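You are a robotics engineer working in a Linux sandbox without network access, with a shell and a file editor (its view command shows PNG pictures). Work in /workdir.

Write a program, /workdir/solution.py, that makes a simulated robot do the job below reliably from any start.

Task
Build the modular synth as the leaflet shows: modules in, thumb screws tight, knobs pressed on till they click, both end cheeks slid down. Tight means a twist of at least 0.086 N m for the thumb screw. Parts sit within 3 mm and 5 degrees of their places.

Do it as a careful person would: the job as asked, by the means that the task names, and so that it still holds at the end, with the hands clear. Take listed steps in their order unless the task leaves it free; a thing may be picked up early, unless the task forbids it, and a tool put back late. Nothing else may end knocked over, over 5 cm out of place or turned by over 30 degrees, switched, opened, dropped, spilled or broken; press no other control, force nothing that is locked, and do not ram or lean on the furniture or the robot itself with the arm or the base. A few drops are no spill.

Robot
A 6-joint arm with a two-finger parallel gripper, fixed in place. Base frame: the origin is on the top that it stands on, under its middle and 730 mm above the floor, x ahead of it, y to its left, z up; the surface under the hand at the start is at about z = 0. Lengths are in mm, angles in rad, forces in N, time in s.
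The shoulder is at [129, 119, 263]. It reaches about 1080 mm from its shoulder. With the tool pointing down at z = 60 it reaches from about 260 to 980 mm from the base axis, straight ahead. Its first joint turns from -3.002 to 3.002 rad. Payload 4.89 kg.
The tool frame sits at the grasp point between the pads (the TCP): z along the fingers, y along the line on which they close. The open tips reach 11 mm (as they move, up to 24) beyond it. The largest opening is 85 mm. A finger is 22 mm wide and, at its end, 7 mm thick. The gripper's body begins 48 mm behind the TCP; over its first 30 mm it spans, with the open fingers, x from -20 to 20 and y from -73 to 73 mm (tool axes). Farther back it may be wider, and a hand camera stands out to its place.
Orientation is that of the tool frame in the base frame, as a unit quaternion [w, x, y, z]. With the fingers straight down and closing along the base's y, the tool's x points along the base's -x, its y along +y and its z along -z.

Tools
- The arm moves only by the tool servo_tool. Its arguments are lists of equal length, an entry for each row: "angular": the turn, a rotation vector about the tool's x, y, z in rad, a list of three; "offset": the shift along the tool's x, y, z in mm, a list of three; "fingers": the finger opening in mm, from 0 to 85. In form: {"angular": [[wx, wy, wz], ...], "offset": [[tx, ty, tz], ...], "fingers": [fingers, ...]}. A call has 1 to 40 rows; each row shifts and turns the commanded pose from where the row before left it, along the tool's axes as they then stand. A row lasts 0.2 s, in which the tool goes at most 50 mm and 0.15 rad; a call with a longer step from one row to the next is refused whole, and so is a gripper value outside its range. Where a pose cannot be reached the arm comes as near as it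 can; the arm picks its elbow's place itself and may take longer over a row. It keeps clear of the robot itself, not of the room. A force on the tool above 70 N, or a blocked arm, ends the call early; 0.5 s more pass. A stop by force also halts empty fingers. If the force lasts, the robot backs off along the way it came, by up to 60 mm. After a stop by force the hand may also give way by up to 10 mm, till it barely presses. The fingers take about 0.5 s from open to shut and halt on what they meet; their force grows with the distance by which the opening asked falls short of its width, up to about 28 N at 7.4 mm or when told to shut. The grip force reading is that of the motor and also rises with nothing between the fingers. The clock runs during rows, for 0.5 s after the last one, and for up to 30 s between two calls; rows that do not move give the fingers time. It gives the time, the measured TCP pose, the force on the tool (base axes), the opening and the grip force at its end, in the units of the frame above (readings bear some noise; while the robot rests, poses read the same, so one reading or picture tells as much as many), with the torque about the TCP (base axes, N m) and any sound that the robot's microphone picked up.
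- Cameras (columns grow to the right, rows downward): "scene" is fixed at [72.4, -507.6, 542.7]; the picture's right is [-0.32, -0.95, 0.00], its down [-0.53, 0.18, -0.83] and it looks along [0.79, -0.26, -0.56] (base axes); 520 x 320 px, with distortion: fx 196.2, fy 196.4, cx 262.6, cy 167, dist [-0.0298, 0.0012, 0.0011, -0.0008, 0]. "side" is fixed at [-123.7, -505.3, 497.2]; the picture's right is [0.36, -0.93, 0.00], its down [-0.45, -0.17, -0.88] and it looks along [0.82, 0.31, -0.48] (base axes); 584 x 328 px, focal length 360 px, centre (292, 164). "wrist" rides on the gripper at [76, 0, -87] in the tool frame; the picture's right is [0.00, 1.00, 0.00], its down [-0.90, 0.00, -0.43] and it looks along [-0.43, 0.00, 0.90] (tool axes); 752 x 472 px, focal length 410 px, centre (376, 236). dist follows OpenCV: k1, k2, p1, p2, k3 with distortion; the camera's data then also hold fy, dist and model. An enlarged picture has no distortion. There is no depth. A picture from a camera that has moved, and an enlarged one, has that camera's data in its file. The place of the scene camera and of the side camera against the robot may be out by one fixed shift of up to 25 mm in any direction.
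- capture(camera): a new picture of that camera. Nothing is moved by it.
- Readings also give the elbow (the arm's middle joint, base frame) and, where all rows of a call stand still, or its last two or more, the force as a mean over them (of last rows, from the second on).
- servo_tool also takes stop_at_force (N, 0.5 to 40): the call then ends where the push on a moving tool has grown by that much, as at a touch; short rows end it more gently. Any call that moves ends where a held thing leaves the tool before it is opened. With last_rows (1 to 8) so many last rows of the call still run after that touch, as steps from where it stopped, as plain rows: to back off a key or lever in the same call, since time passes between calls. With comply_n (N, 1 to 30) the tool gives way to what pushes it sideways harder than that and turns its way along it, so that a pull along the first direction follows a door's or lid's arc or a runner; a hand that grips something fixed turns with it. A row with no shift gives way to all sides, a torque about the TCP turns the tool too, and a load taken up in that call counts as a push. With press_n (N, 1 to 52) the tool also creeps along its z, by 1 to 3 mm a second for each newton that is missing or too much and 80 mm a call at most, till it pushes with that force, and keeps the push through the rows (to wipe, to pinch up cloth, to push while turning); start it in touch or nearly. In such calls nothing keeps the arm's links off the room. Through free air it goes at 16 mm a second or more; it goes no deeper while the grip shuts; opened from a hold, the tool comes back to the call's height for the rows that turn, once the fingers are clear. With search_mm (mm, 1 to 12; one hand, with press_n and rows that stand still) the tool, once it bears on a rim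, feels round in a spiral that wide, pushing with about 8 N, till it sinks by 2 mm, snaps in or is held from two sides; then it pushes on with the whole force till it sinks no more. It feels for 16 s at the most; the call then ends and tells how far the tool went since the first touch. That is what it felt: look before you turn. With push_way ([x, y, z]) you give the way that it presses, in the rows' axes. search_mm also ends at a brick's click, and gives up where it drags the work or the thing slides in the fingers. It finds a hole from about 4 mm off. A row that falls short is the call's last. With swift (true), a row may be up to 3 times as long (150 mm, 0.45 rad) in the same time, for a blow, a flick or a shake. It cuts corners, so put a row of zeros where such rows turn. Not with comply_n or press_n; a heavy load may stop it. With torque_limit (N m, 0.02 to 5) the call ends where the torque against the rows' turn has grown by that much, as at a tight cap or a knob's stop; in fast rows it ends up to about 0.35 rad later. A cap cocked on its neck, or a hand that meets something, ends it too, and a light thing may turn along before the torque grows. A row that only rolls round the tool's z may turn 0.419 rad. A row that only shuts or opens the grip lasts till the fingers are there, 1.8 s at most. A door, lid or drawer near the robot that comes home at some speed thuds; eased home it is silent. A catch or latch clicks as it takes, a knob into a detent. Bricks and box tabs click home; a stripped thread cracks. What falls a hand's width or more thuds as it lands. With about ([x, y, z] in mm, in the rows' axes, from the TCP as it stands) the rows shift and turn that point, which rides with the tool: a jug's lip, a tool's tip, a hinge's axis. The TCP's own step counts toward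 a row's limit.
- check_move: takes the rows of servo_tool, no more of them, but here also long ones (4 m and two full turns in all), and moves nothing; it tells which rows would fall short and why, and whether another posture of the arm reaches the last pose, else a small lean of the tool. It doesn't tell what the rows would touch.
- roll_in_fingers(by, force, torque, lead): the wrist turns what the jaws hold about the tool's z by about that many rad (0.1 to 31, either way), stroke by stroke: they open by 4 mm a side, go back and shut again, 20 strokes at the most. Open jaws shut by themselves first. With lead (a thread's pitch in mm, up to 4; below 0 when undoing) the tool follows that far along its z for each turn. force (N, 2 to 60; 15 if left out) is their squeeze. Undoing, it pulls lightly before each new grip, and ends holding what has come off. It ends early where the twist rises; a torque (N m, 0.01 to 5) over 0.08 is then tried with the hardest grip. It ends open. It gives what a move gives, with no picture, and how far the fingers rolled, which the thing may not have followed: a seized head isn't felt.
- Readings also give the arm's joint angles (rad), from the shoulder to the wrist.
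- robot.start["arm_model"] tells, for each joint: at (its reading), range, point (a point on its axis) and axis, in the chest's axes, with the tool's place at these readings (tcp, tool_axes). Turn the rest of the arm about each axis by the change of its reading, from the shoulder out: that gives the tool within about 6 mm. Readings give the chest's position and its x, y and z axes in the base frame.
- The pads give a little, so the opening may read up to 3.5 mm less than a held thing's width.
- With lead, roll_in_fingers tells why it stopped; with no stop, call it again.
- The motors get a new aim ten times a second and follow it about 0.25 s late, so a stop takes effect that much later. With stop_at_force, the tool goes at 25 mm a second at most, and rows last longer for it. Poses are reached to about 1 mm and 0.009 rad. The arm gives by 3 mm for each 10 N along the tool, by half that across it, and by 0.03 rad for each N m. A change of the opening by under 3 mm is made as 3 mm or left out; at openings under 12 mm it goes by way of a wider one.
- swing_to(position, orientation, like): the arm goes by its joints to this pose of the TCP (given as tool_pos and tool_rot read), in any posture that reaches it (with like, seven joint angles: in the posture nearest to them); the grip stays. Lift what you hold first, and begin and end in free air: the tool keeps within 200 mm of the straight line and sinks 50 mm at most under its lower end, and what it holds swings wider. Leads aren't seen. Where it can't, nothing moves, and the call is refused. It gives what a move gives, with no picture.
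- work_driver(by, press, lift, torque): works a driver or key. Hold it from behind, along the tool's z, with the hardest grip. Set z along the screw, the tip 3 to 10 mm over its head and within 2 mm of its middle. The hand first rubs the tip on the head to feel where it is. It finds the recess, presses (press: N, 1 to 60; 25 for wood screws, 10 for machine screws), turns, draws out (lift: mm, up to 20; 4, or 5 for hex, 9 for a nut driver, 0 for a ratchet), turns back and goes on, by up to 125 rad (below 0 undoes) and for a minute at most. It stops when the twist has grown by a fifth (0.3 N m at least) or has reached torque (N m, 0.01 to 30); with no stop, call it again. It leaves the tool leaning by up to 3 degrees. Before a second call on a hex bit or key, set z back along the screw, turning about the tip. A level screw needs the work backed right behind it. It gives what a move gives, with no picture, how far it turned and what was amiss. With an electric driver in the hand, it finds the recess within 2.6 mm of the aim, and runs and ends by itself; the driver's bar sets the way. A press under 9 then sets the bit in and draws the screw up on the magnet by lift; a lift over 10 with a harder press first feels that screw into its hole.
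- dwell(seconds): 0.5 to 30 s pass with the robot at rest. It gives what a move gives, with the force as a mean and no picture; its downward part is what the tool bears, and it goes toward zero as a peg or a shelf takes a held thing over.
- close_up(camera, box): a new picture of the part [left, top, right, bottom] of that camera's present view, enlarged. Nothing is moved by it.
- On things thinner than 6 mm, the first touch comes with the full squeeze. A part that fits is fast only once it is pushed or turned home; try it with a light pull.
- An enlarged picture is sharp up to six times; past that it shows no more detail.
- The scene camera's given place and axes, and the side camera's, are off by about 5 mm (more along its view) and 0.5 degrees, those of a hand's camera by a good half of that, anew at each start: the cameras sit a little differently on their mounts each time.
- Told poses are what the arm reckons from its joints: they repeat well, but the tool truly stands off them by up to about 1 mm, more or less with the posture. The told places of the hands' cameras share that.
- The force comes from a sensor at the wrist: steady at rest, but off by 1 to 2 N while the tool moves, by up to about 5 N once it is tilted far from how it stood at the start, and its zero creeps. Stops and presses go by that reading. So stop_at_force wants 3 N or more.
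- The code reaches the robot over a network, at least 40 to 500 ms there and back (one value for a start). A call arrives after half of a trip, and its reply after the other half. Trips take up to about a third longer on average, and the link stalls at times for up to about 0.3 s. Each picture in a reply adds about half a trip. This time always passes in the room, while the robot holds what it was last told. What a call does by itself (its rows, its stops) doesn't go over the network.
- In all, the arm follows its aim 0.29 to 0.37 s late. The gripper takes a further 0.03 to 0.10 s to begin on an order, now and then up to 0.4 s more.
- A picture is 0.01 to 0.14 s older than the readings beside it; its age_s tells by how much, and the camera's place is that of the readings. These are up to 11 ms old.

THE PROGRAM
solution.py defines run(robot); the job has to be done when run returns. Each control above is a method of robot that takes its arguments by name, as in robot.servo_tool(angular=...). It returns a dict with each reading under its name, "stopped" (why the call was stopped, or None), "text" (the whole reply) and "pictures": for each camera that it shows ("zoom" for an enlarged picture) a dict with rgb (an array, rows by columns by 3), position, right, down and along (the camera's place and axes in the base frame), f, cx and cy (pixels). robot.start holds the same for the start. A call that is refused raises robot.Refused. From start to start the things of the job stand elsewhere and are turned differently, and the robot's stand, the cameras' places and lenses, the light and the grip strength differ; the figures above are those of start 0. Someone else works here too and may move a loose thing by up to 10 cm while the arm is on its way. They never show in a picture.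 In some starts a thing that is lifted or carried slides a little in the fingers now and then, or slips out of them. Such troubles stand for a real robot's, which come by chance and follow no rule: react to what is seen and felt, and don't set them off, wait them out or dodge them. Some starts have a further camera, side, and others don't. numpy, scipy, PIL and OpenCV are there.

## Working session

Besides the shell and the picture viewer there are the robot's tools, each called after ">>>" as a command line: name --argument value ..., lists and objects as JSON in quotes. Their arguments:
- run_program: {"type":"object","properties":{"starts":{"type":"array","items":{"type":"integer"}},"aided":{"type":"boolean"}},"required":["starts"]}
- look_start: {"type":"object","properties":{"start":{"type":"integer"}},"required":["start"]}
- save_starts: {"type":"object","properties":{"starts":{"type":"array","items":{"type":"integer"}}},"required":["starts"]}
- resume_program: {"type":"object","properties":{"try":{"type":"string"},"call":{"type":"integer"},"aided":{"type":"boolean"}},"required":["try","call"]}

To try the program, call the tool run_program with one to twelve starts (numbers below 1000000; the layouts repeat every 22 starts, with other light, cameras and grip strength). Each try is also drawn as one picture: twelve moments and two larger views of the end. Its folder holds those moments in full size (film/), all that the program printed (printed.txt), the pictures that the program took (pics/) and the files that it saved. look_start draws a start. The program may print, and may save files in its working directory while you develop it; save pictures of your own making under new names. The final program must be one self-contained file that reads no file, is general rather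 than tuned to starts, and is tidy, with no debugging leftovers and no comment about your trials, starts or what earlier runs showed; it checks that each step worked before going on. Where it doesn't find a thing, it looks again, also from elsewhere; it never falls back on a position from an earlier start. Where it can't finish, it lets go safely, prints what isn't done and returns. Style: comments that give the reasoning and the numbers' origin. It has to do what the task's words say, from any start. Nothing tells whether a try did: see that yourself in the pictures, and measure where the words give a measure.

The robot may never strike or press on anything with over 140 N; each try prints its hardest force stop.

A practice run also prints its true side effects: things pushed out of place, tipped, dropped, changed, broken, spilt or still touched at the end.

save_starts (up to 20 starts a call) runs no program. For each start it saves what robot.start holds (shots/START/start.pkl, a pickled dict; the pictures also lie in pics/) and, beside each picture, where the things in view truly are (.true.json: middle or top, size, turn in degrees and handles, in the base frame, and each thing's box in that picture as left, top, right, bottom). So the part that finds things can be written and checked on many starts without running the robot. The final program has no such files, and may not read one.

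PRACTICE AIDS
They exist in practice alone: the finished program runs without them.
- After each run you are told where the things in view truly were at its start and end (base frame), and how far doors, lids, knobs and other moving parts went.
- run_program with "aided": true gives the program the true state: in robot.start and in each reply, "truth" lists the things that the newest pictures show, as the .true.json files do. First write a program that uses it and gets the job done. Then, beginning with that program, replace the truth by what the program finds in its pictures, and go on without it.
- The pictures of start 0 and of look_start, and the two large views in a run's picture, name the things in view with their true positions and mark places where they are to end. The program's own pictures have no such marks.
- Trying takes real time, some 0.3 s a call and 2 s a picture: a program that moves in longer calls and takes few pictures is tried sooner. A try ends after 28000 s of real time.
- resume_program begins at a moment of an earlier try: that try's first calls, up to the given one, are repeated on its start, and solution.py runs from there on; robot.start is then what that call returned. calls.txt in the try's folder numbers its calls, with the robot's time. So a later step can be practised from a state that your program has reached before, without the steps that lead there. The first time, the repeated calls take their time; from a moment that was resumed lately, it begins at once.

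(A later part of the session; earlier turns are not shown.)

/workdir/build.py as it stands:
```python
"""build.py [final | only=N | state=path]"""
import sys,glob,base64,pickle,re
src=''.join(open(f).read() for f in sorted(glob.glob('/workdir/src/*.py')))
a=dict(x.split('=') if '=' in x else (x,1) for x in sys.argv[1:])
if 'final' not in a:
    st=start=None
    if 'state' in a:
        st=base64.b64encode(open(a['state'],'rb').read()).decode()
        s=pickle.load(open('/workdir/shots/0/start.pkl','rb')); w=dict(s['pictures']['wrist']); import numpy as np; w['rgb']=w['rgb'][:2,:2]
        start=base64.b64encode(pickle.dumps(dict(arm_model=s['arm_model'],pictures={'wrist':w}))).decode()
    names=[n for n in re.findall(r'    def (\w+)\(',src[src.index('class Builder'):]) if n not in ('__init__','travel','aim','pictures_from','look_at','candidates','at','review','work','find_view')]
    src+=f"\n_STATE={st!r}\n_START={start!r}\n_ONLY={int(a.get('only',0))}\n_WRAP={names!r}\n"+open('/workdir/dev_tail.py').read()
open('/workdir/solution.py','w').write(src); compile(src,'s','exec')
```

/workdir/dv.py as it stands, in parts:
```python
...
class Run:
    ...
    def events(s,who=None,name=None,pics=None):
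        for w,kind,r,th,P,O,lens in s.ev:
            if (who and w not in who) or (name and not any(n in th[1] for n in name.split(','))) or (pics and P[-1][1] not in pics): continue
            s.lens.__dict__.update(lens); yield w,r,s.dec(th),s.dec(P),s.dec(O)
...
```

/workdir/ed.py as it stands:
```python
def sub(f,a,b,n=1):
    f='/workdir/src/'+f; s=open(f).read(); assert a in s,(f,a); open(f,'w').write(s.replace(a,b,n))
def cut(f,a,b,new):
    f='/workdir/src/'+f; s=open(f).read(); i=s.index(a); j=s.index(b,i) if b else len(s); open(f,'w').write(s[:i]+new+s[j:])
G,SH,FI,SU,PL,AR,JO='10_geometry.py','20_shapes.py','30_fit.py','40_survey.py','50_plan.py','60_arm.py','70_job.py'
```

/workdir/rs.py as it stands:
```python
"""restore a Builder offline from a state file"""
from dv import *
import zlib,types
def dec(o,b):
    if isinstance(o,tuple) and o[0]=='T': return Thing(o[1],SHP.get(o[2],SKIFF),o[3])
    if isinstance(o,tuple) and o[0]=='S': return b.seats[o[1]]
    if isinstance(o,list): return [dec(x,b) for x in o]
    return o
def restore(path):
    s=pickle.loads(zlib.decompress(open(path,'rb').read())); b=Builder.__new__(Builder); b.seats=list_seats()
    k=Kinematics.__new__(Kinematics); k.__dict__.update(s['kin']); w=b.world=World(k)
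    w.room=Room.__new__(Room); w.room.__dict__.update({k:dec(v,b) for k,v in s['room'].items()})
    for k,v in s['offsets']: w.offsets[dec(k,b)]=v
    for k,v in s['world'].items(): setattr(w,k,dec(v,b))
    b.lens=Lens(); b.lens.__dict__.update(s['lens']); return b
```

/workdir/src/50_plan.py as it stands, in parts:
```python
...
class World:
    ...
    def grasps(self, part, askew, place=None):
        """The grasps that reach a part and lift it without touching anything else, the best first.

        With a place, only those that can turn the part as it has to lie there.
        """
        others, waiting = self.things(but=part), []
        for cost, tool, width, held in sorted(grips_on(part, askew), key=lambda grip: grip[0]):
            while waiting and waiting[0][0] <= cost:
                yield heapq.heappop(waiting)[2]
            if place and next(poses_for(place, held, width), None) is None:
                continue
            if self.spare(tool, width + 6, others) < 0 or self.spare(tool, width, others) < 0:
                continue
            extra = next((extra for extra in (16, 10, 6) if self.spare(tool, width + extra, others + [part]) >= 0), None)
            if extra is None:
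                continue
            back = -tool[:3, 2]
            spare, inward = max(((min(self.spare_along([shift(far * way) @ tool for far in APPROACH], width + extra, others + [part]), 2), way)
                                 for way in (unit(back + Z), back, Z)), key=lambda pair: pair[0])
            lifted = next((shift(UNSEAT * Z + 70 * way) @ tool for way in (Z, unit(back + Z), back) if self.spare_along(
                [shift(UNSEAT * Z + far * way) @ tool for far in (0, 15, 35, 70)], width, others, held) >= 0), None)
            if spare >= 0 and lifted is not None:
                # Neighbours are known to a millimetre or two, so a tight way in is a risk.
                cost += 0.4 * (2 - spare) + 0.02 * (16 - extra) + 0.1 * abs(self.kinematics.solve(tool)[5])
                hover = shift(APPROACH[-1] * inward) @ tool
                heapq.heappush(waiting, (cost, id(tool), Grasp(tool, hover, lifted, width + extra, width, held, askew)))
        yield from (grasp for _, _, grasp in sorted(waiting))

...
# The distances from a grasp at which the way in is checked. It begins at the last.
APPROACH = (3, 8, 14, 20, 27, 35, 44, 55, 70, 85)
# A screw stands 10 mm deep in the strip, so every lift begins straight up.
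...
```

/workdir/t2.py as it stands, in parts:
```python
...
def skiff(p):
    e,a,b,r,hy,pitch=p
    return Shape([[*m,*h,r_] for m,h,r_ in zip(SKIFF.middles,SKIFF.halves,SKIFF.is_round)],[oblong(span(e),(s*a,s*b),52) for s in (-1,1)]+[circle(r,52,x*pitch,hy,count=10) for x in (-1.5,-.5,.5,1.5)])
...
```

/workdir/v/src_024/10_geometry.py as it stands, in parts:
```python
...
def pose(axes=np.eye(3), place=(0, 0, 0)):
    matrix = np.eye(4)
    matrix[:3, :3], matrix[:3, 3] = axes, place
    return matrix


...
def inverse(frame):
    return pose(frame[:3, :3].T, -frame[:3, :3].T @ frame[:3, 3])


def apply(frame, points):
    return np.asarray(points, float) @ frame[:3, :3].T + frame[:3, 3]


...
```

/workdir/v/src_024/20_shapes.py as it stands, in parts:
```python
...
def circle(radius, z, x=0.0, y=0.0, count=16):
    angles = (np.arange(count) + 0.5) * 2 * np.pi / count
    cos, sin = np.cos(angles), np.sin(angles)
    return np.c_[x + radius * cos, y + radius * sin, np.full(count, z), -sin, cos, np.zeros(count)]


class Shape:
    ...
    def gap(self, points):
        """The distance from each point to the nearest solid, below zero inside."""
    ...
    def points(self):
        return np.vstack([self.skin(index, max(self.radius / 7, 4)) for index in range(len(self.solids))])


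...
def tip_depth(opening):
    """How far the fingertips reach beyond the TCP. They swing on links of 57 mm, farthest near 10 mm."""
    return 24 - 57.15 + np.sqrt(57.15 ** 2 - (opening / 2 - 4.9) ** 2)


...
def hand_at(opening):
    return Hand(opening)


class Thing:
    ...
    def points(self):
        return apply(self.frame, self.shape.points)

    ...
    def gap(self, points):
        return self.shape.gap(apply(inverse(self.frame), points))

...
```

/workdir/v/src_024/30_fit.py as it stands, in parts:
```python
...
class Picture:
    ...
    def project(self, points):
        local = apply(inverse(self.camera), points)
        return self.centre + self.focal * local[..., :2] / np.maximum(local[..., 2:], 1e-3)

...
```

View /workdir/v/a.png

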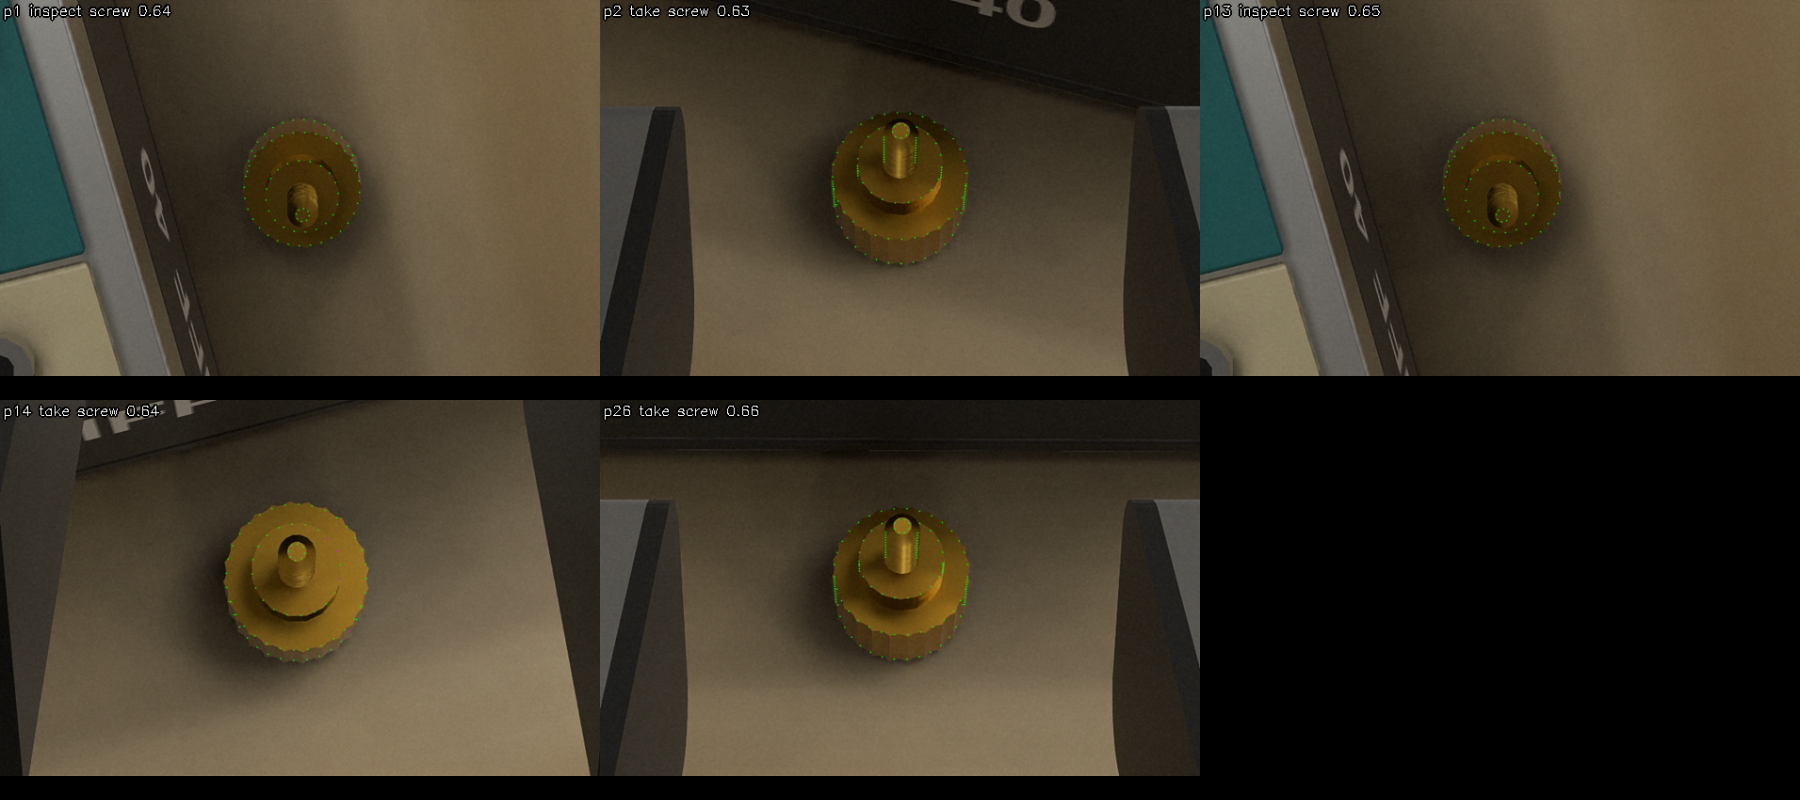

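```bash
cd /workdir && cat > t26.py <<'E'
from rs import *
b=restore('runs/024_start40/state_0320_build.pkl'); W=b.world; R=Run('026_start40')
print(W.skiff.frame)
for (w,r,th,P,O),stop in zip(R.events(who=['take'],pics=[2,14,26]),([565.6, -134.9, 26.2],[570.4, -135.2, 56.7],[568.4, -136.4, 23.8])):
    tool=pose(P[0].tool[:3,:3],stop); h=hand_at(32); pts=apply(tool,h.points); print(th.middle,tool[:3,2],tool[:3,0])
    for o in O:
        g=o.gap(pts)
        if g.min()<8: print('  ',o.name,g.min().round(1),h.points[g.argmin()],apply(inverse(W.skiff.frame),pts[g.argmin()]))
    sk=next(o for o in O if o.name=='skiff')
    if P[0].index==26:
        p=P[0]; im=p.rgb[...,::-1].copy()
        for y in (68.8,70,72):
            for q in p.project(apply(sk.frame,[(x,-y,0) for x in np.arange(0,80,2.)])): cv2.circle(im,tuple(np.int32(q)),1,(0,255,0),-1)
        tip=tip_depth(32)
        for q in p.project(apply(p.tool,[(x,s*y,z) for s in (-1,1) for x in (-11,11) for y in (16,23) for z in np.arange(tip,0,-2)])): cv2.circle(im,tuple(np.int32(q)),1,(0,0,255),-1)
        cv2.imwrite('v/a.png',cv2.resize(im,None,fx=1.6,fy=1.6))
E
./py t26.py
```

```text
[[  -1.     -0.     -0.    612.82]
 [   0.     -1.      0.   -235.95]
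 [  -0.      0.      1.     -1.01]
 [   0.      0.      0.      1.  ]]
[ 568.62 -148.01   11.9 ] [ 0.21 -0.78 -0.59] [ 0.16 -0.57  0.81]
   skiff 1.9 [11.   23.   22.91] [ 63.02 -70.71  22.9 ]
[ 567.98 -148.28   11.9 ] [-0.21 -0.78 -0.59] [-0.15 -0.57  0.81]
   skiff 2.1 [ 11.   -23.    22.91] [ 26.68 -70.51  53.28]
   envelope 6.5 [ 11.   -23.    22.91] [ 26.68 -70.51  53.28]
[ 568.33 -147.92   11.9 ] [ 0.   -0.81 -0.59] [-0.   -0.59  0.81]
   skiff 5.5 [11.   23.   22.91] [ 67.49 -74.27  20.56]
```

View /workdir/v/a.png

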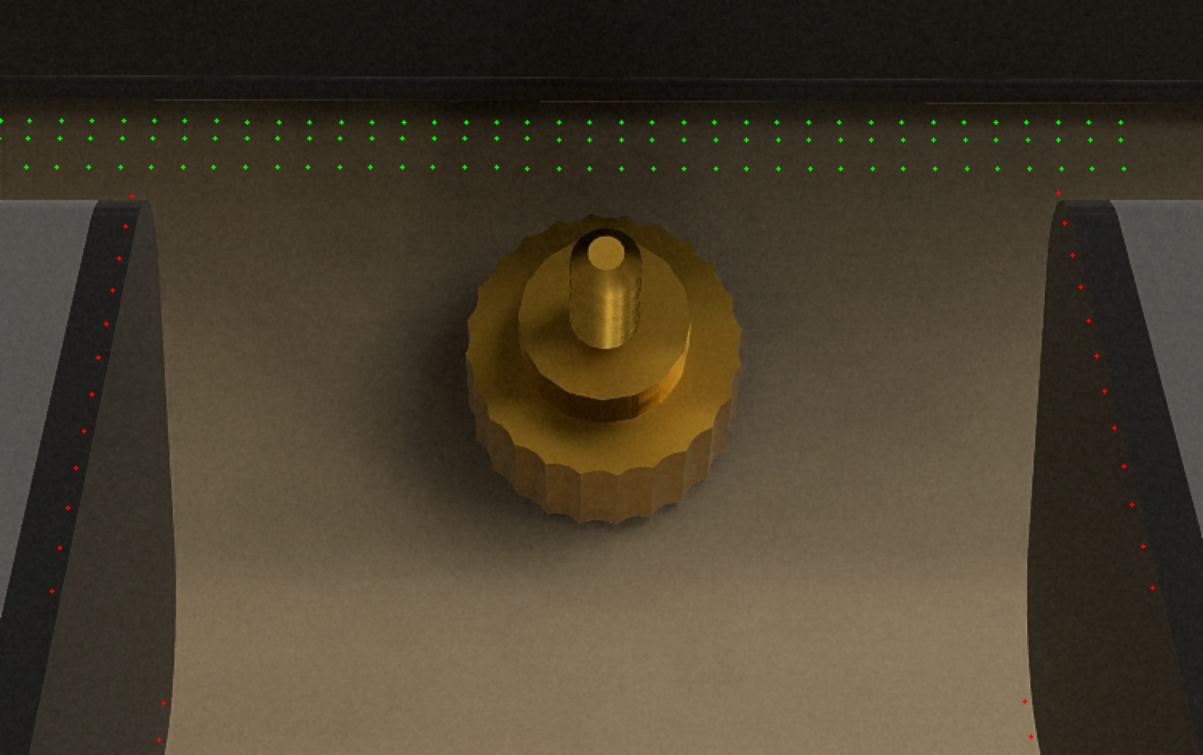

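```bash
cd /workdir && cat > /tmp/e.py <<'E'
from ed import *
sub(PL,"width + extra, others + [part]), 2), way)","width + extra, others + [part]), 4), way)")
sub(PL,'''                # Neighbours are known to a millimetre or two, so a tight way in is a risk.
                cost += 0.4 * (2 - spare)''','''                # Neighbours may stand up to 3 mm off where they were seen, so a tight way in is a risk.
                cost += 0.25 * (4 - spare)''')
sub(PL,"APPROACH = (3, 8, 14,","APPROACH = (4, 9, 14,")
E
./py /tmp/e.py && (timeout 570 ./py t7.py 0 1 2 3 4 5 6 > /tmp/a1.txt 2>&1 &  timeout 570 ./py t7.py 7 8 9 10 11 12 > /tmp/a2.txt 2>&1; wait); cat /tmp/a1.txt /tmp/a2.txt | grep -c 'FAIL\|NOROUTE\|Error'; python build.py; rm -rf v/src_027; cp -r src v/src_027
```

```text
0
```

>>> run_program --starts '[45,46,47,48,49,50,51,52,53,54,55,56]' --aided true

```text
start 45: the program ran to its end; ended at 1749 s after 550 calls; force stops 0; side effects: none; picture: runs/027_start45/film.png
truly, at the start (base frame, mm): synth skiff middle [702.0, -131.0, 30.0], turned 22.0 degrees; oscillator module middle [514.0, -254.0, 24.0], turned -174.0 degrees; filter module middle [1065.0, -177.0, 24.0], turned -21.0 degrees; envelope module middle [425.0, -258.0, 24.0], turned -179.0 degrees; amplifier module middle [900.0, -227.0, 24.0], turned 167.0 degrees; wooden end cheek middle [955.0, -428.0, 28.0], turned -100.0 degrees; wooden end cheek middle [395.0, -546.0, 28.0], turned 134.0 degrees; thumb screw middle [852.0, -448.0, 8.0], turned -30.0 degrees; thumb screw middle [786.0, -340.0, 8.0], turned 111.0 degrees; thumb screw middle [648.0, -364.0, 8.0], turned 13.0 degrees; thumb screw middle [421.0, -417.0, 8.0], turned 19.0 degrees; red knob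 middle [984.0, -490.0, 9.0], turned 73.0 degrees; red knob middle [509.0, -145.0, 9.0], turned -50.0 degrees; yellow knob middle [741.0, -364.0, 9.0], turned -164.0 degrees; yellow knob middle [587.0, -463.0, 9.0], turned -78.0 degrees; blue knob middle [846.0, -399.0, 9.0], turned -118.0 degrees
truly, at the end (base frame, mm): synth skiff middle [700.0, -130.0, 30.0], turned 23.0 degrees; oscillator module middle [629.0, -161.0, 50.0], turned 23.0 degrees; filter module middle [677.0, -140.0, 50.0], turned 23.0 degrees; envelope module middle [724.0, -120.0, 50.0], turned 23.0 degrees; amplifier module middle [771.0, -100.0, 50.0], turned 23.0 degrees; wooden end cheek middle [807.0, -85.0, 35.0], turned 23.0 degrees; wooden end cheek middle [594.0, -175.0, 35.0], turned -157.0 degrees; thumb screw middle [701.0, -66.0, 56.0], turned 97.0 degrees; thumb screw middle [606.0, -105.0, 56.0], turned 94.0 degrees; thumb screw middle [748.0, -46.0, 56.0], turned 94.0 degrees; thumb screw middle [654.0, -86.0, 56.0], turned 71.0 degrees; red knob middle [639.0, -184.0, 66.0], turned 61.0 degrees; red knob middle [620.0, -138.0, 66.0], turned -88.0 degrees; yellow knob middle [667.0, -117.0, 66.0], turned 174.0 degrees; yellow knob middle [687.0, -164.0, 66.0], turned -87.0 degrees; blue knob middle [715.0, -97.0, 66.0], turned -154.0 degrees
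thumb screw of the filter: the screw's tip met something -4 mm above the panel
front red knob: no red knob was found that the hand can get at
The synth is built.
calls 550 pics 174 t 1749 real 2757 cpu 118 from 22:29

start 46: the program ran to its end; ended at 1872 s after 517 calls; force stops 0; side effects: none; picture: runs/027_start46/film.png
truly, at the start (base frame, mm): synth skiff middle [649.0, -302.0, 30.0], turned -179.0 degrees; oscillator module middle [452.0, -313.0, 24.0], turned 168.0 degrees; filter module middle [986.0, -248.0, 24.0], turned -157.0 degrees; envelope module middle [323.0, -137.0, 24.0], turned 157.0 degrees; amplifier module middle [780.0, -53.0, 24.0], turned -124.0 degrees; wooden end cheek middle [835.0, -421.0, 28.0], turned -99.0 degrees; wooden end cheek middle [356.0, -456.0, 28.0], turned -96.0 degrees; thumb screw middle [871.0, -348.0, 8.0], turned 114.0 degrees; thumb screw middle [825.0, -210.0, 8.0], turned -168.0 degrees; thumb screw middle [474.0, -412.0, 8.0], turned -37.0 degrees; thumb screw middle [370.0, -496.0, 8.0], turned -170.0 degrees; red knob middle [830.0, -371.0, 9.0], turned 135.0 degrees; red knob middle [485.0, -74.0, 9.0], turned -54.0 degrees; yellow knob middle [642.0, -119.0, 9.0], turned 158.0 degrees; yellow knob middle [444.0, -209.0, 9.0], turned -16.0 degrees; blue knob middle [865.0, -212.0, 9.0], turned 177.0 degrees
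truly, at the end (base frame, mm): synth skiff middle [649.0, -302.0, 30.0], turned -179.0 degrees; oscillator module middle [726.0, -302.0, 50.0], turned -179.0 degrees; filter module middle [674.0, -303.0, 50.0], turned -179.0 degrees; envelope module middle [624.0, -302.0, 50.0], turned -179.0 degrees; amplifier module middle [572.0, -303.0, 50.0], turned -179.0 degrees; wooden end cheek middle [764.0, -302.0, 35.0], turned 1.0 degrees; wooden end cheek middle [534.0, -304.0, 35.0], turned -179.0 degrees; thumb screw middle [675.0, -361.0, 56.0], turned -113.0 degrees; thumb screw middle [726.0, -361.0, 56.0], turned -163.0 degrees; thumb screw middle [624.0, -362.0, 56.0], turned -113.0 degrees; thumb screw middle [572.0, -362.0, 56.0], turned -102.0 degrees; red knob middle [726.0, -277.0, 66.0], turned 136.0 degrees; red knob middle [727.0, -327.0, 66.0], turned -114.0 degrees; yellow knob middle [675.0, -328.0, 66.0], turned 99.0 degrees; yellow knob middle [674.0, -278.0, 66.0], turned -62.0 degrees; blue knob middle [624.0, -327.0, 66.0], turned 118.0 degrees
The synth is built.
calls 517 pics 150 t 1872 real 2799 cpu 88 from 22:29

start 47: the program ran to its end; ended at 1552 s after 490 calls; force stops 0; side effects: ms screw2 on the floor; picture: runs/027_start47/film.png
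truly, at the start (base frame, mm): synth skiff middle [612.0, -115.0, 30.0], turned -105.0 degrees; oscillator module middle [466.0, -229.0, 24.0], turned 175.0 degrees; filter module middle [948.0, -327.0, 24.0], turned 178.0 degrees; envelope module middle [375.0, -258.0, 24.0], turned -179.0 degrees; amplifier module middle [792.0, -282.0, 24.0], turned -19.0 degrees; wooden end cheek middle [917.0, -531.0, 28.0], turned 175.0 degrees; wooden end cheek middle [427.0, -421.0, 28.0], turned -106.0 degrees; thumb screw middle [799.0, -385.0, 8.0], turned 126.0 degrees; thumb screw middle [799.0, -156.0, 8.0], turned 3.0 degrees; thumb screw middle [506.0, -345.0, 8.0], turned 43.0 degrees; thumb screw middle [336.0, -363.0, 8.0], turned -172.0 degrees; red knob middle [875.0, -332.0, 9.0], turned -51.0 degrees; red knob middle [523.0, -454.0, 9.0], turned -121.0 degrees; yellow knob middle [1014.0, -362.0, 9.0], turned 59.0 degrees; yellow knob middle [397.0, -351.0, 9.0], turned 17.0 degrees; blue knob middle [911.0, -419.0, 9.0], turned -90.0 degrees
truly, at the end (base frame, mm): synth skiff middle [612.0, -115.0, 30.0], turned -105.0 degrees; oscillator module middle [632.0, -41.0, 50.0], turned -105.0 degrees; filter module middle [618.0, -90.0, 50.0], turned -105.0 degrees; envelope module middle [606.0, -140.0, 50.0], turned -105.0 degrees; amplifier module middle [593.0, -190.0, 50.0], turned -105.0 degrees; wooden end cheek middle [917.0, -531.0, 28.0], turned 175.0 degrees; wooden end cheek middle [427.0, -421.0, 28.0], turned -106.0 degrees; thumb screw middle [663.0, -155.0, 56.0], turned -115.0 degrees; thumb screw middle [423.0, 398.0, -718.0], turned -61.0 degrees; thumb screw middle [676.0, -106.0, 56.0], turned -41.0 degrees; thumb screw middle [689.0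, -56.0, 56.0], turned 165.0 degrees; red knob middle [875.0, -332.0, 9.0], turned -51.0 degrees; red knob middle [523.0, -454.0, 9.0], turned -121.0 degrees; yellow knob middle [1014.0, -362.0, 9.0], turned 59.0 degrees; yellow knob middle [397.0, -351.0, 9.0], turned 17.0 degrees; blue knob middle [911.0, -419.0, 9.0], turned -90.0 degrees
thumb screw of the filter: the screw left the fingers
thumb screw of the envelope: the screw left the fingers
thumb screw of the amplifier: no screw was found that the hand can get at
thumb screw of the amplifier: no screw was found that the hand can get at
thumb screw of the amplifier: no screw was found that the hand can get at
thumb screw of the amplifier: no screw was found that the hand can get at
thumb screw of the amplifier: no screw was found that the hand can get at
thumb screw of the amplifier: no screw was found that the hand can get at
thumb screw of the amplifier: no screw was found that the hand can get at
thumb screw of the amplifier: no screw was found that the hand can get at
thumb screw of the amplifier: no screw was found that the hand can get at
thumb screw of the amplifier: no screw was found that the hand can get at
thumb screw of the amplifier: no screw was found that the hand can get at
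thumb screw of the amplifier: no screw was found that the hand can get at
giving up on the thumb screw of the amplifier
Not done: thumb screw of the amplifier, rear red knob, front red knob, rear yellow knob, front yellow knob, rear blue knob, front blue knob, rear white knob, front white knob, left cheek, right cheek
calls 490 pics 195 t 1552 real 2352 cpu 233 from 22:30

start 48: the program ran to its end; ended at 1658 s after 484 calls; force stops 0; side effects: none; picture: runs/027_start48/film.png
truly, at the start (base frame, mm): synth skiff middle [640.0, -249.0, 30.0], turned 179.0 degrees; oscillator module middle [441.0, -241.0, 24.0], turned 179.0 degrees; filter module middle [920.0, -62.0, 24.0], turned -141.0 degrees; envelope module middle [325.0, -208.0, 24.0], turned -179.0 degrees; amplifier module middle [844.0, -212.0, 24.0], turned -176.0 degrees; wooden end cheek middle [798.0, -371.0, 28.0], turned -102.0 degrees; wooden end cheek middle [388.0, -413.0, 28.0], turned -91.0 degrees; thumb screw middle [837.0, -308.0, 8.0], turned -102.0 degrees; thumb screw middle [547.0, -89.0, 8.0], turned -30.0 degrees; thumb screw middle [306.0, -109.0, 8.0], turned -59.0 degrees; red knob middle [591.0, -124.0, 9.0], turned -157.0 degrees; red knob middle [436.0, -367.0, 9.0], turned 139.0 degrees; yellow knob middle [924.0, -459.0, 9.0], turned 97.0 degrees; yellow knob middle [478.0, -365.0, 9.0], turned 34.0 degrees; blue knob middle [1014.0, -339.0, 9.0], turned -94.0 degrees; blue knob middle [485.0, -134.0, 9.0], turned -132.0 degrees
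truly, at the end (base frame, mm): synth skiff middle [640.0, -250.0, 30.0], turned 178.0 degrees; oscillator module middle [717.0, -253.0, 50.0], turned 178.0 degrees; filter module middle [666.0, -250.0, 50.0], turned 178.0 degrees; envelope module middle [614.0, -249.0, 50.0], turned 178.0 degrees; amplifier module middle [563.0, -247.0, 50.0], turned 178.0 degrees; wooden end cheek middle [755.0, -254.0, 35.0], turned -2.0 degrees; wooden end cheek middle [524.0, -246.0, 35.0], turned 178.0 degrees; thumb screw middle [612.0, -308.0, 56.0], turned -120.0 degrees; thumb screw middle [561.0, -306.0, 56.0], turned -104.0 degrees; thumb screw middle [715.0, -311.0, 56.0], turned -95.0 degrees; thumb screw middle [663.0, -310.0, 56.0], turned -116.0 degrees; red knob middle [716.0, -278.0, 66.0], turned 154.0 degrees; red knob middle [718.0, -228.0, 66.0], turned 167.0 degrees; yellow knob middle [665.0, -275.0, 66.0], turned 35.0 degrees; yellow knob middle [667.0, -225.0, 66.0], turned -58.0 degrees; blue knob middle [613.0, -274.0, 66.0], turned 172.0 degrees
The synth is built.
calls 484 pics 145 t 1658 real 2562 cpu 83 from 22:29

start 49: the program ran to its end; ended at 1845 s after 539 calls; force stops 0; side effects: none; picture: runs/027_start49/film.png
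truly, at the start (base frame, mm): synth skiff middle [636.0, -117.0, 30.0], turned 28.0 degrees; oscillator module middle [419.0, -180.0, 24.0], turned 170.0 degrees; filter module middle [970.0, -105.0, 24.0], turned -6.0 degrees; envelope module middle [327.0, -189.0, 24.0], turned -176.0 degrees; amplifier module middle [843.0, -193.0, 24.0], turned -178.0 degrees; wooden end cheek middle [891.0, -368.0, 28.0], turned 56.0 degrees; wooden end cheek middle [345.0, -393.0, 28.0], turned -87.0 degrees; thumb screw middle [783.0, -400.0, 8.0], turned 17.0 degrees; thumb screw middle [459.0, -332.0, 8.0], turned -49.0 degrees; thumb screw middle [503.0, -293.0, 8.0], turned 134.0 degrees; red knob middle [777.0, -302.0, 9.0], turned 24.0 degrees; red knob middle [222.0, -366.0, 9.0], turned 178.0 degrees; yellow knob middle [839.0, -289.0, 9.0], turned 123.0 degrees; yellow knob middle [258.0, -316.0, 9.0], turned 9.0 degrees; blue knob middle [886.0, -95.0, 9.0], turned -133.0 degrees; blue knob middle [347.0, -283.0, 9.0], turned -97.0 degrees
truly, at the end (base frame, mm): synth skiff middle [633.0, -113.0, 30.0], turned 28.0 degrees; oscillator module middle [566.0, -149.0, 50.0], turned 28.0 degrees; filter module middle [611.0, -125.0, 50.0], turned 28.0 degrees; envelope module middle [657.0, -101.0, 50.0], turned 28.0 degrees; amplifier module middle [702.0, -76.0, 50.0], turned 28.0 degrees; wooden end cheek middle [532.0, -168.0, 35.0], turned -152.0 degrees; wooden end cheek middle [735.0, -58.0, 35.0], turned 29.0 degrees; thumb screw middle [628.0, -49.0, 56.0], turned 119.0 degrees; thumb screw middle [673.0, -24.0, 56.0], turned 90.0 degrees; thumb screw middle [583.0, -73.0, 56.0], turned 101.0 degrees; thumb screw middle [537.0, -97.0, 56.0], turned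 118.0 degrees; red knob middle [554.0, -127.0, 66.0], turned -7.0 degrees; red knob middle [578.0, -171.0, 66.0], turned -49.0 degrees; yellow knob middle [600.0, -103.0, 66.0], turned 107.0 degrees; yellow knob middle [623.0, -147.0, 66.0], turned 174.0 degrees; blue knob middle [645.0, -79.0, 66.0], turned -180.0 degrees
thumb screw of the oscillator: the screw's tip met something -4 mm above the panel
thumb screw of the amplifier: no screw was found that the hand can get at
The synth is built.
calls 539 pics 169 t 1845 real 2677 cpu 121 from 22:30

start 50: the program ran to its end; ended at 1703 s after 517 calls; force stops 0; side effects: none; picture: runs/027_start50/film.png
truly, at the start (base frame, mm): synth skiff middle [540.0, -285.0, 30.0], turned -179.0 degrees; oscillator module middle [361.0, -251.0, 24.0], turned 169.0 degrees; filter module middle [933.0, -334.0, 24.0], turned 8.0 degrees; envelope module middle [260.0, -276.0, 24.0], turned 164.0 degrees; amplifier module middle [769.0, -280.0, 24.0], turned 100.0 degrees; wooden end cheek middle [802.0, -448.0, 28.0], turned -90.0 degrees; wooden end cheek middle [335.0, -438.0, 28.0], turned -90.0 degrees; thumb screw middle [804.0, -366.0, 8.0], turned -128.0 degrees; thumb screw middle [760.0, -410.0, 8.0], turned -98.0 degrees; thumb screw middle [357.0, -500.0, 8.0], turned -92.0 degrees; thumb screw middle [423.0, -548.0, 8.0], turned -102.0 degrees; red knob middle [790.0, -209.0, 9.0], turned -52.0 degrees; red knob middle [179.0, -438.0, 9.0], turned 140.0 degrees; yellow knob middle [787.0, -49.0, 9.0], turned -72.0 degrees; yellow knob middle [546.0, -139.0, 9.0], turned 124.0 degrees; blue knob middle [861.0, -368.0, 9.0], turned 133.0 degrees
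truly, at the end (base frame, mm): synth skiff middle [540.0, -285.0, 30.0], turned -179.0 degrees; oscillator module middle [618.0, -284.0, 50.0], turned -179.0 degrees; filter module middle [567.0, -285.0, 50.0], turned -179.0 degrees; envelope module middle [515.0, -286.0, 50.0], turned -179.0 degrees; amplifier module middle [463.0, -287.0, 50.0], turned -179.0 degrees; wooden end cheek middle [802.0, -448.0, 28.0], turned -90.0 degrees; wooden end cheek middle [335.0, -438.0, 28.0], turned -90.0 degrees; thumb screw middle [515.0, -345.0, 56.0], turned -138.0 degrees; thumb screw middle [540.0, -279.0, 62.0], turned -83.0 degrees; thumb screw middle [618.0, -343.0, 56.0], turned -116.0 degrees; thumb screw middle [567.0, -344.0, 56.0], turned -91.0 degrees; red knob middle [790.0, -209.0, 9.0], turned -52.0 degrees; red knob middle [179.0, -438.0, 9.0], turned 140.0 degrees; yellow knob middle [787.0, -49.0, 9.0], turned -72.0 degrees; yellow knob middle [546.0, -139.0, 9.0], turned 124.0 degrees; blue knob middle [861.0, -368.0, 9.0], turned 133.0 degrees
filter module: the fingers closed to 0 mm on the filter, not to 12
thumb screw of the amplifier: the screw left the fingers
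thumb screw of the amplifier: no screw was found that the hand can get at
thumb screw of the amplifier: no screw was found that the hand can get at
thumb screw of the amplifier: no screw was found that the hand can get at
thumb screw of the amplifier: no screw was found that the hand can get at
thumb screw of the amplifier: no screw was found that the hand can get at
thumb screw of the amplifier: no screw was found that the hand can get at
thumb screw of the amplifier: no screw was found that the hand can get at
thumb screw of the amplifier: no screw was found that the hand can get at
thumb screw of the amplifier: no screw was found that the hand can get at
thumb screw of the amplifier: no screw was found that the hand can get at
thumb screw of the amplifier: no screw was found that the hand can get at
giving up on the thumb screw of the amplifier
Not done: thumb screw of the amplifier, rear red knob, front red knob, rear yellow knob, front yellow knob, rear blue knob, front blue knob, rear white knob, front white knob, left cheek, right cheek
calls 517 pics 193 t 1703 real 2473 cpu 240 from 22:30

start 51: the program ran to its end; ended at 1938 s after 577 calls; force stops 0; side effects: none; picture: runs/027_start51/film.png
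truly, at the start (base frame, mm): synth skiff middle [675.0, -262.0, 30.0], turned -180.0 degrees; oscillator module middle [455.0, -195.0, 24.0], turned 163.0 degrees; filter module middle [958.0, -147.0, 24.0], turned -172.0 degrees; envelope module middle [365.0, -27.0, 24.0], turned -154.0 degrees; amplifier module middle [791.0, -80.0, 24.0], turned 171.0 degrees; wooden end cheek middle [927.0, -370.0, 28.0], turned -82.0 degrees; wooden end cheek middle [464.0, -374.0, 28.0], turned 121.0 degrees; thumb screw middle [859.0, -291.0, 8.0], turned 27.0 degrees; thumb screw middle [922.0, -451.0, 8.0], turned 147.0 degrees; thumb screw middle [354.0, -250.0, 8.0], turned 12.0 degrees; thumb screw middle [578.0, -89.0, 8.0], turned -153.0 degrees; red knob middle [1010.0, -443.0, 9.0], turned 152.0 degrees; red knob middle [338.0, -186.0, 9.0], turned 102.0 degrees; yellow knob middle [827.0, -187.0, 9.0], turned -120.0 degrees; yellow knob middle [428.0, -301.0, 9.0], turned -104.0 degrees; blue knob middle [870.0, -164.0, 9.0], turned 128.0 degrees
truly, at the end (base frame, mm): synth skiff middle [675.0, -263.0, 30.0], turned 180.0 degrees; oscillator module middle [753.0, -263.0, 50.0], turned 180.0 degrees; filter module middle [701.0, -263.0, 50.0], turned 180.0 degrees; envelope module middle [650.0, -263.0, 50.0], turned 180.0 degrees; amplifier module middle [598.0, -263.0, 50.0], turned 179.0 degrees; wooden end cheek middle [560.0, -262.0, 35.0], turned 180.0 degrees; wooden end cheek middle [791.0, -264.0, 35.0], turned 0.0 degrees; thumb screw middle [649.0, -322.0, 56.0], turned -118.0 degrees; thumb screw middle [752.0, -322.0, 56.0], turned -119.0 degrees; thumb screw middle [598.0, -322.0, 56.0], turned -165.0 degrees; thumb screw middle [700.0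, -322.0, 56.0], turned 110.0 degrees; red knob middle [753.0, -238.0, 66.0], turned -69.0 degrees; red knob middle [752.0, -288.0, 66.0], turned 28.0 degrees; yellow knob middle [701.0, -288.0, 66.0], turned 166.0 degrees; yellow knob middle [701.0, -238.0, 66.0], turned -137.0 degrees; blue knob middle [650.0, -288.0, 66.0], turned 53.0 degrees
thumb screw of the amplifier: the thumb screw of the amplifier does not go in
The synth is built.
calls 577 pics 167 t 1938 real 2802 cpu 108 from 22:30

start 52: the program ran to its end; ended at 1858 s after 565 calls; force stops 0; side effects: none; picture: runs/027_start52/film.png
truly, at the start (base frame, mm): synth skiff middle [610.0, -283.0, 30.0], turned 180.0 degrees; oscillator module middle [416.0, -171.0, 24.0], turned 1.0 degrees; filter module middle [961.0, -211.0, 24.0], turned -3.0 degrees; envelope module middle [313.0, -246.0, 24.0], turned -161.0 degrees; amplifier module middle [580.0, -116.0, 24.0], turned 91.0 degrees; wooden end cheek middle [818.0, -445.0, 28.0], turned -89.0 degrees; wooden end cheek middle [354.0, -401.0, 28.0], turned -117.0 degrees; thumb screw middle [808.0, -331.0, 8.0], turned 19.0 degrees; thumb screw middle [831.0, -134.0, 8.0], turned 0.0 degrees; thumb screw middle [493.0, -174.0, 8.0], turned 90.0 degrees; thumb screw middle [441.0, -334.0, 8.0], turned 86.0 degrees; red knob middle [404.0, -305.0, 9.0], turned 108.0 degrees; yellow knob middle [770.0, -397.0, 9.0], turned -165.0 degrees; yellow knob middle [251.0, -462.0, 9.0], turned 170.0 degrees; blue knob middle [904.0, -305.0, 9.0], turned -44.0 degrees; blue knob middle [464.0, -457.0, 9.0], turned 117.0 degrees
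truly, at the end (base frame, mm): synth skiff middle [609.0, -284.0, 30.0], turned 179.0 degrees; oscillator module middle [687.0, -285.0, 50.0], turned 179.0 degrees; filter module middle [635.0, -284.0, 50.0], turned 179.0 degrees; envelope module middle [583.0, -283.0, 50.0], turned 179.0 degrees; amplifier module middle [532.0, -283.0, 50.0], turned 179.0 degrees; wooden end cheek middle [494.0, -282.0, 35.0], turned 179.0 degrees; wooden end cheek middle [725.0, -285.0, 35.0], turned -1.0 degrees; thumb screw middle [583.0, -342.0, 56.0], turned -73.0 degrees; thumb screw middle [532.0, -342.0, 56.0], turned -56.0 degrees; thumb screw middle [686.0, -344.0, 56.0], turned -105.0 degrees; thumb screw middle [634.0, -343.0, 56.0], turned -27.0 degrees; red knob middle [687.0, -260.0, 66.0], turned 27.0 degrees; red knob middle [686.0, -310.0, 66.0], turned 78.0 degrees; yellow knob middle [635.0, -259.0, 66.0], turned 164.0 degrees; yellow knob middle [635.0, -309.0, 66.0], turned -56.0 degrees; blue knob middle [583.0, -308.0, 66.0], turned -104.0 degrees
The synth is built.
calls 565 pics 160 t 1858 real 2885 cpu 82 from 22:29

start 53: the program ran to its end; ended at 2050 s after 652 calls; force stops 0; side effects: none; picture: runs/027_start53/film.png
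truly, at the start (base frame, mm): synth skiff middle [586.0, -146.0, 30.0], turned -102.0 degrees; oscillator module middle [354.0, -139.0, 24.0], turned -154.0 degrees; filter module middle [852.0, -159.0, 24.0], turned -7.0 degrees; envelope module middle [238.0, -182.0, 24.0], turned 2.0 degrees; amplifier module middle [776.0, -215.0, 24.0], turned -180.0 degrees; wooden end cheek middle [830.0, -324.0, 28.0], turned -82.0 degrees; wooden end cheek middle [359.0, -356.0, 28.0], turned -95.0 degrees; thumb screw middle [705.0, -255.0, 8.0], turned 94.0 degrees; thumb screw middle [565.0, -311.0, 8.0], turned 42.0 degrees; thumb screw middle [535.0, -368.0, 20.0], turned 0.0 degrees; thumb screw middle [315.0, -239.0, 8.0], turned -107.0 degrees; red knob middle [926.0, -390.0, 9.0], turned 167.0 degrees; red knob middle [296.0, -292.0, 9.0], turned -61.0 degrees; yellow knob middle [886.0, -385.0, 9.0], turned -126.0 degrees; yellow knob middle [242.0, -448.0, 9.0], turned -127.0 degrees; blue knob middle [930.0, -240.0, 9.0], turned -42.0 degrees
truly, at the end (base frame, mm): synth skiff middle [586.0, -146.0, 30.0], turned -102.0 degrees; oscillator module middle [601.0, -70.0, 50.0], turned -102.0 degrees; filter module middle [591.0, -120.0, 50.0], turned -102.0 degrees; envelope module middle [580.0, -171.0, 50.0], turned -102.0 degrees; amplifier module middle [570.0, -221.0, 50.0], turned -102.0 degrees; wooden end cheek middle [609.0, -33.0, 35.0], turned 78.0 degrees; wooden end cheek middle [563.0, -259.0, 35.0], turned -102.0 degrees; thumb screw middle [638.0, -183.0, 56.0], turned -29.0 degrees; thumb screw middle [628.0, -233.0, 56.0], turned -51.0 degrees; thumb screw middle [659.0, -82.0, 56.0], turned -1.0 degrees; thumb screw middle [649.0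, -132.0, 56.0], turned 61.0 degrees; red knob middle [625.0, -75.0, 66.0], turned -171.0 degrees; red knob middle [576.0, -65.0, 66.0], turned -162.0 degrees; yellow knob middle [566.0, -115.0, 66.0], turned -109.0 degrees; yellow knob middle [615.0, -125.0, 66.0], turned 88.0 degrees; blue knob middle [605.0, -176.0, 66.0], turned -24.0 degrees
envelope module: the envelope left the fingers
envelope module: the fingers closed to 0 mm on the envelope, not to 12
envelope module: the envelope left the fingers
rear red knob: the red knob left the fingers
front red knob: the red knob left the fingers
The synth is built.
calls 652 pics 210 t 2050 real 3014 cpu 190 from 22:30

start 54: the program ran to its end; ended at 1878 s after 631 calls; force stops 0; side effects: none; picture: runs/027_start54/film.png
truly, at the start (base frame, mm): synth skiff middle [710.0, -233.0, 30.0], turned 180.0 degrees; oscillator module middle [546.0, -50.0, 24.0], turned 8.0 degrees; filter module middle [1042.0, -115.0, 24.0], turned -72.0 degrees; envelope module middle [451.0, -143.0, 24.0], turned -179.0 degrees; amplifier module middle [1040.0, -260.0, 24.0], turned -69.0 degrees; wooden end cheek middle [910.0, -244.0, 28.0], turned 19.0 degrees; wooden end cheek middle [544.0, -349.0, 28.0], turned -93.0 degrees; thumb screw middle [759.0, -119.0, 8.0], turned -93.0 degrees; thumb screw middle [754.0, -382.0, 20.0], turned 0.0 degrees; thumb screw middle [543.0, -398.0, 8.0], turned -180.0 degrees; thumb screw middle [444.0, -388.0, 8.0], turned 76.0 degrees; red knob middle [828.0, -17.0, 9.0], turned 96.0 degrees; red knob middle [457.0, -475.0, 9.0], turned -19.0 degrees; yellow knob middle [1015.0, -374.0, 9.0], turned -112.0 degrees; yellow knob middle [523.0, -162.0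, 9.0], turned -26.0 degrees; blue knob middle [893.0, -9.0, 9.0], turned 52.0 degrees
truly, at the end (base frame, mm): synth skiff middle [709.0, -234.0, 30.0], turned 179.0 degrees; oscillator module middle [786.0, -235.0, 50.0], turned 179.0 degrees; filter module middle [735.0, -234.0, 50.0], turned 178.0 degrees; envelope module middle [683.0, -233.0, 50.0], turned 179.0 degrees; amplifier module middle [632.0, -232.0, 50.0], turned 179.0 degrees; wooden end cheek middle [594.0, -232.0, 35.0], turned 179.0 degrees; wooden end cheek middle [825.0, -236.0, 35.0], turned -1.0 degrees; thumb screw middle [682.0, -292.0, 56.0], turned -170.0 degrees; thumb screw middle [785.0, -294.0, 56.0], turned -7.0 degrees; thumb screw middle [631.0, -291.0, 56.0], turned 160.0 degrees; thumb screw middle [734.0, -293.0, 56.0], turned -169.0 degrees; red knob middle [786.0, -260.0, 66.0], turned 21.0 degrees; red knob middle [787.0, -210.0, 66.0], turned -52.0 degrees; yellow knob middle [734.0, -259.0, 66.0], turned 170.0 degrees; yellow knob middle [735.0, -209.0, 66.0], turned -87.0 degrees; blue knob middle [683.0, -258.0, 66.0], turned -27.0 degrees
oscillator module: the fingers closed to 0 mm on the oscillator, not to 12
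thumb screw of the amplifier: the thumb screw of the amplifier does not go in
The synth is built.
calls 631 pics 183 t 1878 real 2888 cpu 129 from 22:30

start 55: the program ran to its end; ended at 1690 s after 507 calls; force stops 0; side effects: none; picture: runs/027_start55/film.png
truly, at the start (base frame, mm): synth skiff middle [619.0, -252.0, 30.0], turned 178.0 degrees; oscillator module middle [401.0, -143.0, 24.0], turned -10.0 degrees; filter module middle [914.0, -229.0, 24.0], turned 3.0 degrees; envelope module middle [307.0, -204.0, 24.0], turned -179.0 degrees; amplifier module middle [828.0, -242.0, 24.0], turned 2.0 degrees; wooden end cheek middle [869.0, -378.0, 28.0], turned -136.0 degrees; wooden end cheek middle [333.0, -411.0, 28.0], turned 0.0 degrees; thumb screw middle [1008.0, -326.0, 8.0], turned 54.0 degrees; thumb screw middle [767.0, -409.0, 8.0], turned -2.0 degrees; thumb screw middle [391.0, -310.0, 8.0], turned 80.0 degrees; thumb screw middle [504.0, -57.0, 8.0], turned -177.0 degrees; red knob middle [805.0, -124.0, 9.0], turned 175.0 degrees; red knob middle [231.0, -400.0, 9.0], turned 123.0 degrees; yellow knob middle [655.0, -134.0, 9.0], turned 77.0 degrees; yellow knob middle [398.0, -375.0, 9.0], turned 14.0 degrees; blue knob middle [305.0, -312.0, 9.0], turned 169.0 degrees
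truly, at the end (base frame, mm): synth skiff middle [617.0, -253.0, 30.0], turned 176.0 degrees; oscillator module middle [695.0, -259.0, 50.0], turned 176.0 degrees; filter module middle [643.0, -255.0, 50.0], turned 176.0 degrees; envelope module middle [591.0, -252.0, 50.0], turned 176.0 degrees; amplifier module middle [540.0, -248.0, 50.0], turned 176.0 degrees; wooden end cheek middle [732.0, -261.0, 35.0], turned -4.0 degrees; wooden end cheek middle [502.0, -246.0, 35.0], turned 176.0 degrees; thumb screw middle [537.0, -307.0, 56.0], turned -124.0 degrees; thumb screw middle [588.0, -311.0, 56.0], turned -105.0 degrees; thumb screw middle [639.0, -314.0, 56.0], turned -114.0 degrees; thumb screw middle [690.0, -317.0, 56.0], turned -147.0 degrees; red knob middle [693.0, -283.0, 66.0], turned 97.0 degrees; red knob middle [696.0, -234.0, 66.0], turned 60.0 degrees; yellow knob middle [641.0, -280.0, 66.0], turned 43.0 degrees; yellow knob middle [644.0, -230.0, 66.0], turned -50.0 degrees; blue knob middle [590.0, -277.0, 66.0], turned 111.0 degrees
oscillator module: the fingers closed to 0 mm on the oscillator, not to 12
The synth is built.
calls 507 pics 156 t 1690 real 2534 cpu 104 from 22:30

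start 56: the program ran to its end; ended at 2200 s after 644 calls; force stops 0; side effects: none; picture: runs/027_start56/film.png
truly, at the start (base frame, mm): synth skiff middle [569.0, -246.0, 30.0], turned -177.0 degrees; oscillator module middle [424.0, -37.0, 24.0], turned -48.0 degrees; filter module middle [903.0, -78.0, 24.0], turned 121.0 degrees; envelope module middle [253.0, -216.0, 24.0], turned 176.0 degrees; amplifier module middle [795.0, -273.0, 24.0], turned -170.0 degrees; wooden end cheek middle [875.0, -377.0, 28.0], turned -84.0 degrees; wooden end cheek middle [328.0, -349.0, 28.0], turned -53.0 degrees; thumb screw middle [784.0, -168.0, 8.0], turned -34.0 degrees; thumb screw middle [722.0, -378.0, 8.0], turned -168.0 degrees; thumb screw middle [567.0, -122.0, 8.0], turned 126.0 degrees; thumb screw middle [397.0, -268.0, 8.0], turned 92.0 degrees; red knob middle [899.0, -218.0, 9.0], turned 60.0 degrees; red knob middle [201.0, -398.0, 9.0], turned -124.0 degrees; yellow knob middle [904.0, -313.0, 9.0], turned 120.0 degrees; yellow knob middle [433.0, -373.0, 9.0], turned -1.0 degrees; blue knob middle [903.0, -453.0, 9.0], turned 61.0 degrees
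truly, at the end (base frame, mm): synth skiff middle [569.0, -246.0, 30.0], turned -178.0 degrees; oscillator module middle [646.0, -244.0, 50.0], turned -178.0 degrees; filter module middle [595.0, -246.0, 50.0], turned -178.0 degrees; envelope module middle [543.0, -247.0, 50.0], turned -178.0 degrees; amplifier module middle [492.0, -248.0, 50.0], turned -178.0 degrees; wooden end cheek middle [875.0, -377.0, 28.0], turned -84.0 degrees; wooden end cheek middle [328.0, -349.0, 28.0], turned -53.0 degrees; thumb screw middle [494.0, -308.0, 56.0], turned -119.0 degrees; thumb screw middle [596.0, -304.0, 56.0], turned -114.0 degrees; thumb screw middle [648.0, -303.0, 56.0], turned -112.0 degrees; thumb screw middle [545.0, -306.0, 56.0], turned -90.0 degrees; red knob middle [647.0, -269.0, 66.0], turned 2.0 degrees; red knob middle [645.0, -219.0, 66.0], turned 162.0 degrees; yellow knob middle [596.0, -271.0, 66.0], turned 93.0 degrees; yellow knob middle [594.0, -221.0, 66.0], turned -71.0 degrees; blue knob middle [544.0, -272.0, 66.0], turned 17.0 degrees
front blue knob: the blue knob left the fingers
front blue knob: no blue knob was found that the hand can get at
front blue knob: no blue knob was found that the hand can get at
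front blue knob: no blue knob was found that the hand can get at
front blue knob: no blue knob was found that the hand can get at
front blue knob: no blue knob was found that the hand can get at
front blue knob: no blue knob was found that the hand can get at
front blue knob: no blue knob was found that the hand can get at
front blue knob: no blue knob was found that the hand can get at
front blue knob: no blue knob was found that the hand can get at
front blue knob: no blue knob was found that the hand can get at
front blue knob: no blue knob was found that the hand can get at
giving up on the front blue knob
Not done: front blue knob, rear white knob, front white knob, left cheek, right cheek
calls 644 pics 239 t 2200 real 3103 cpu 293 from 22:30
```

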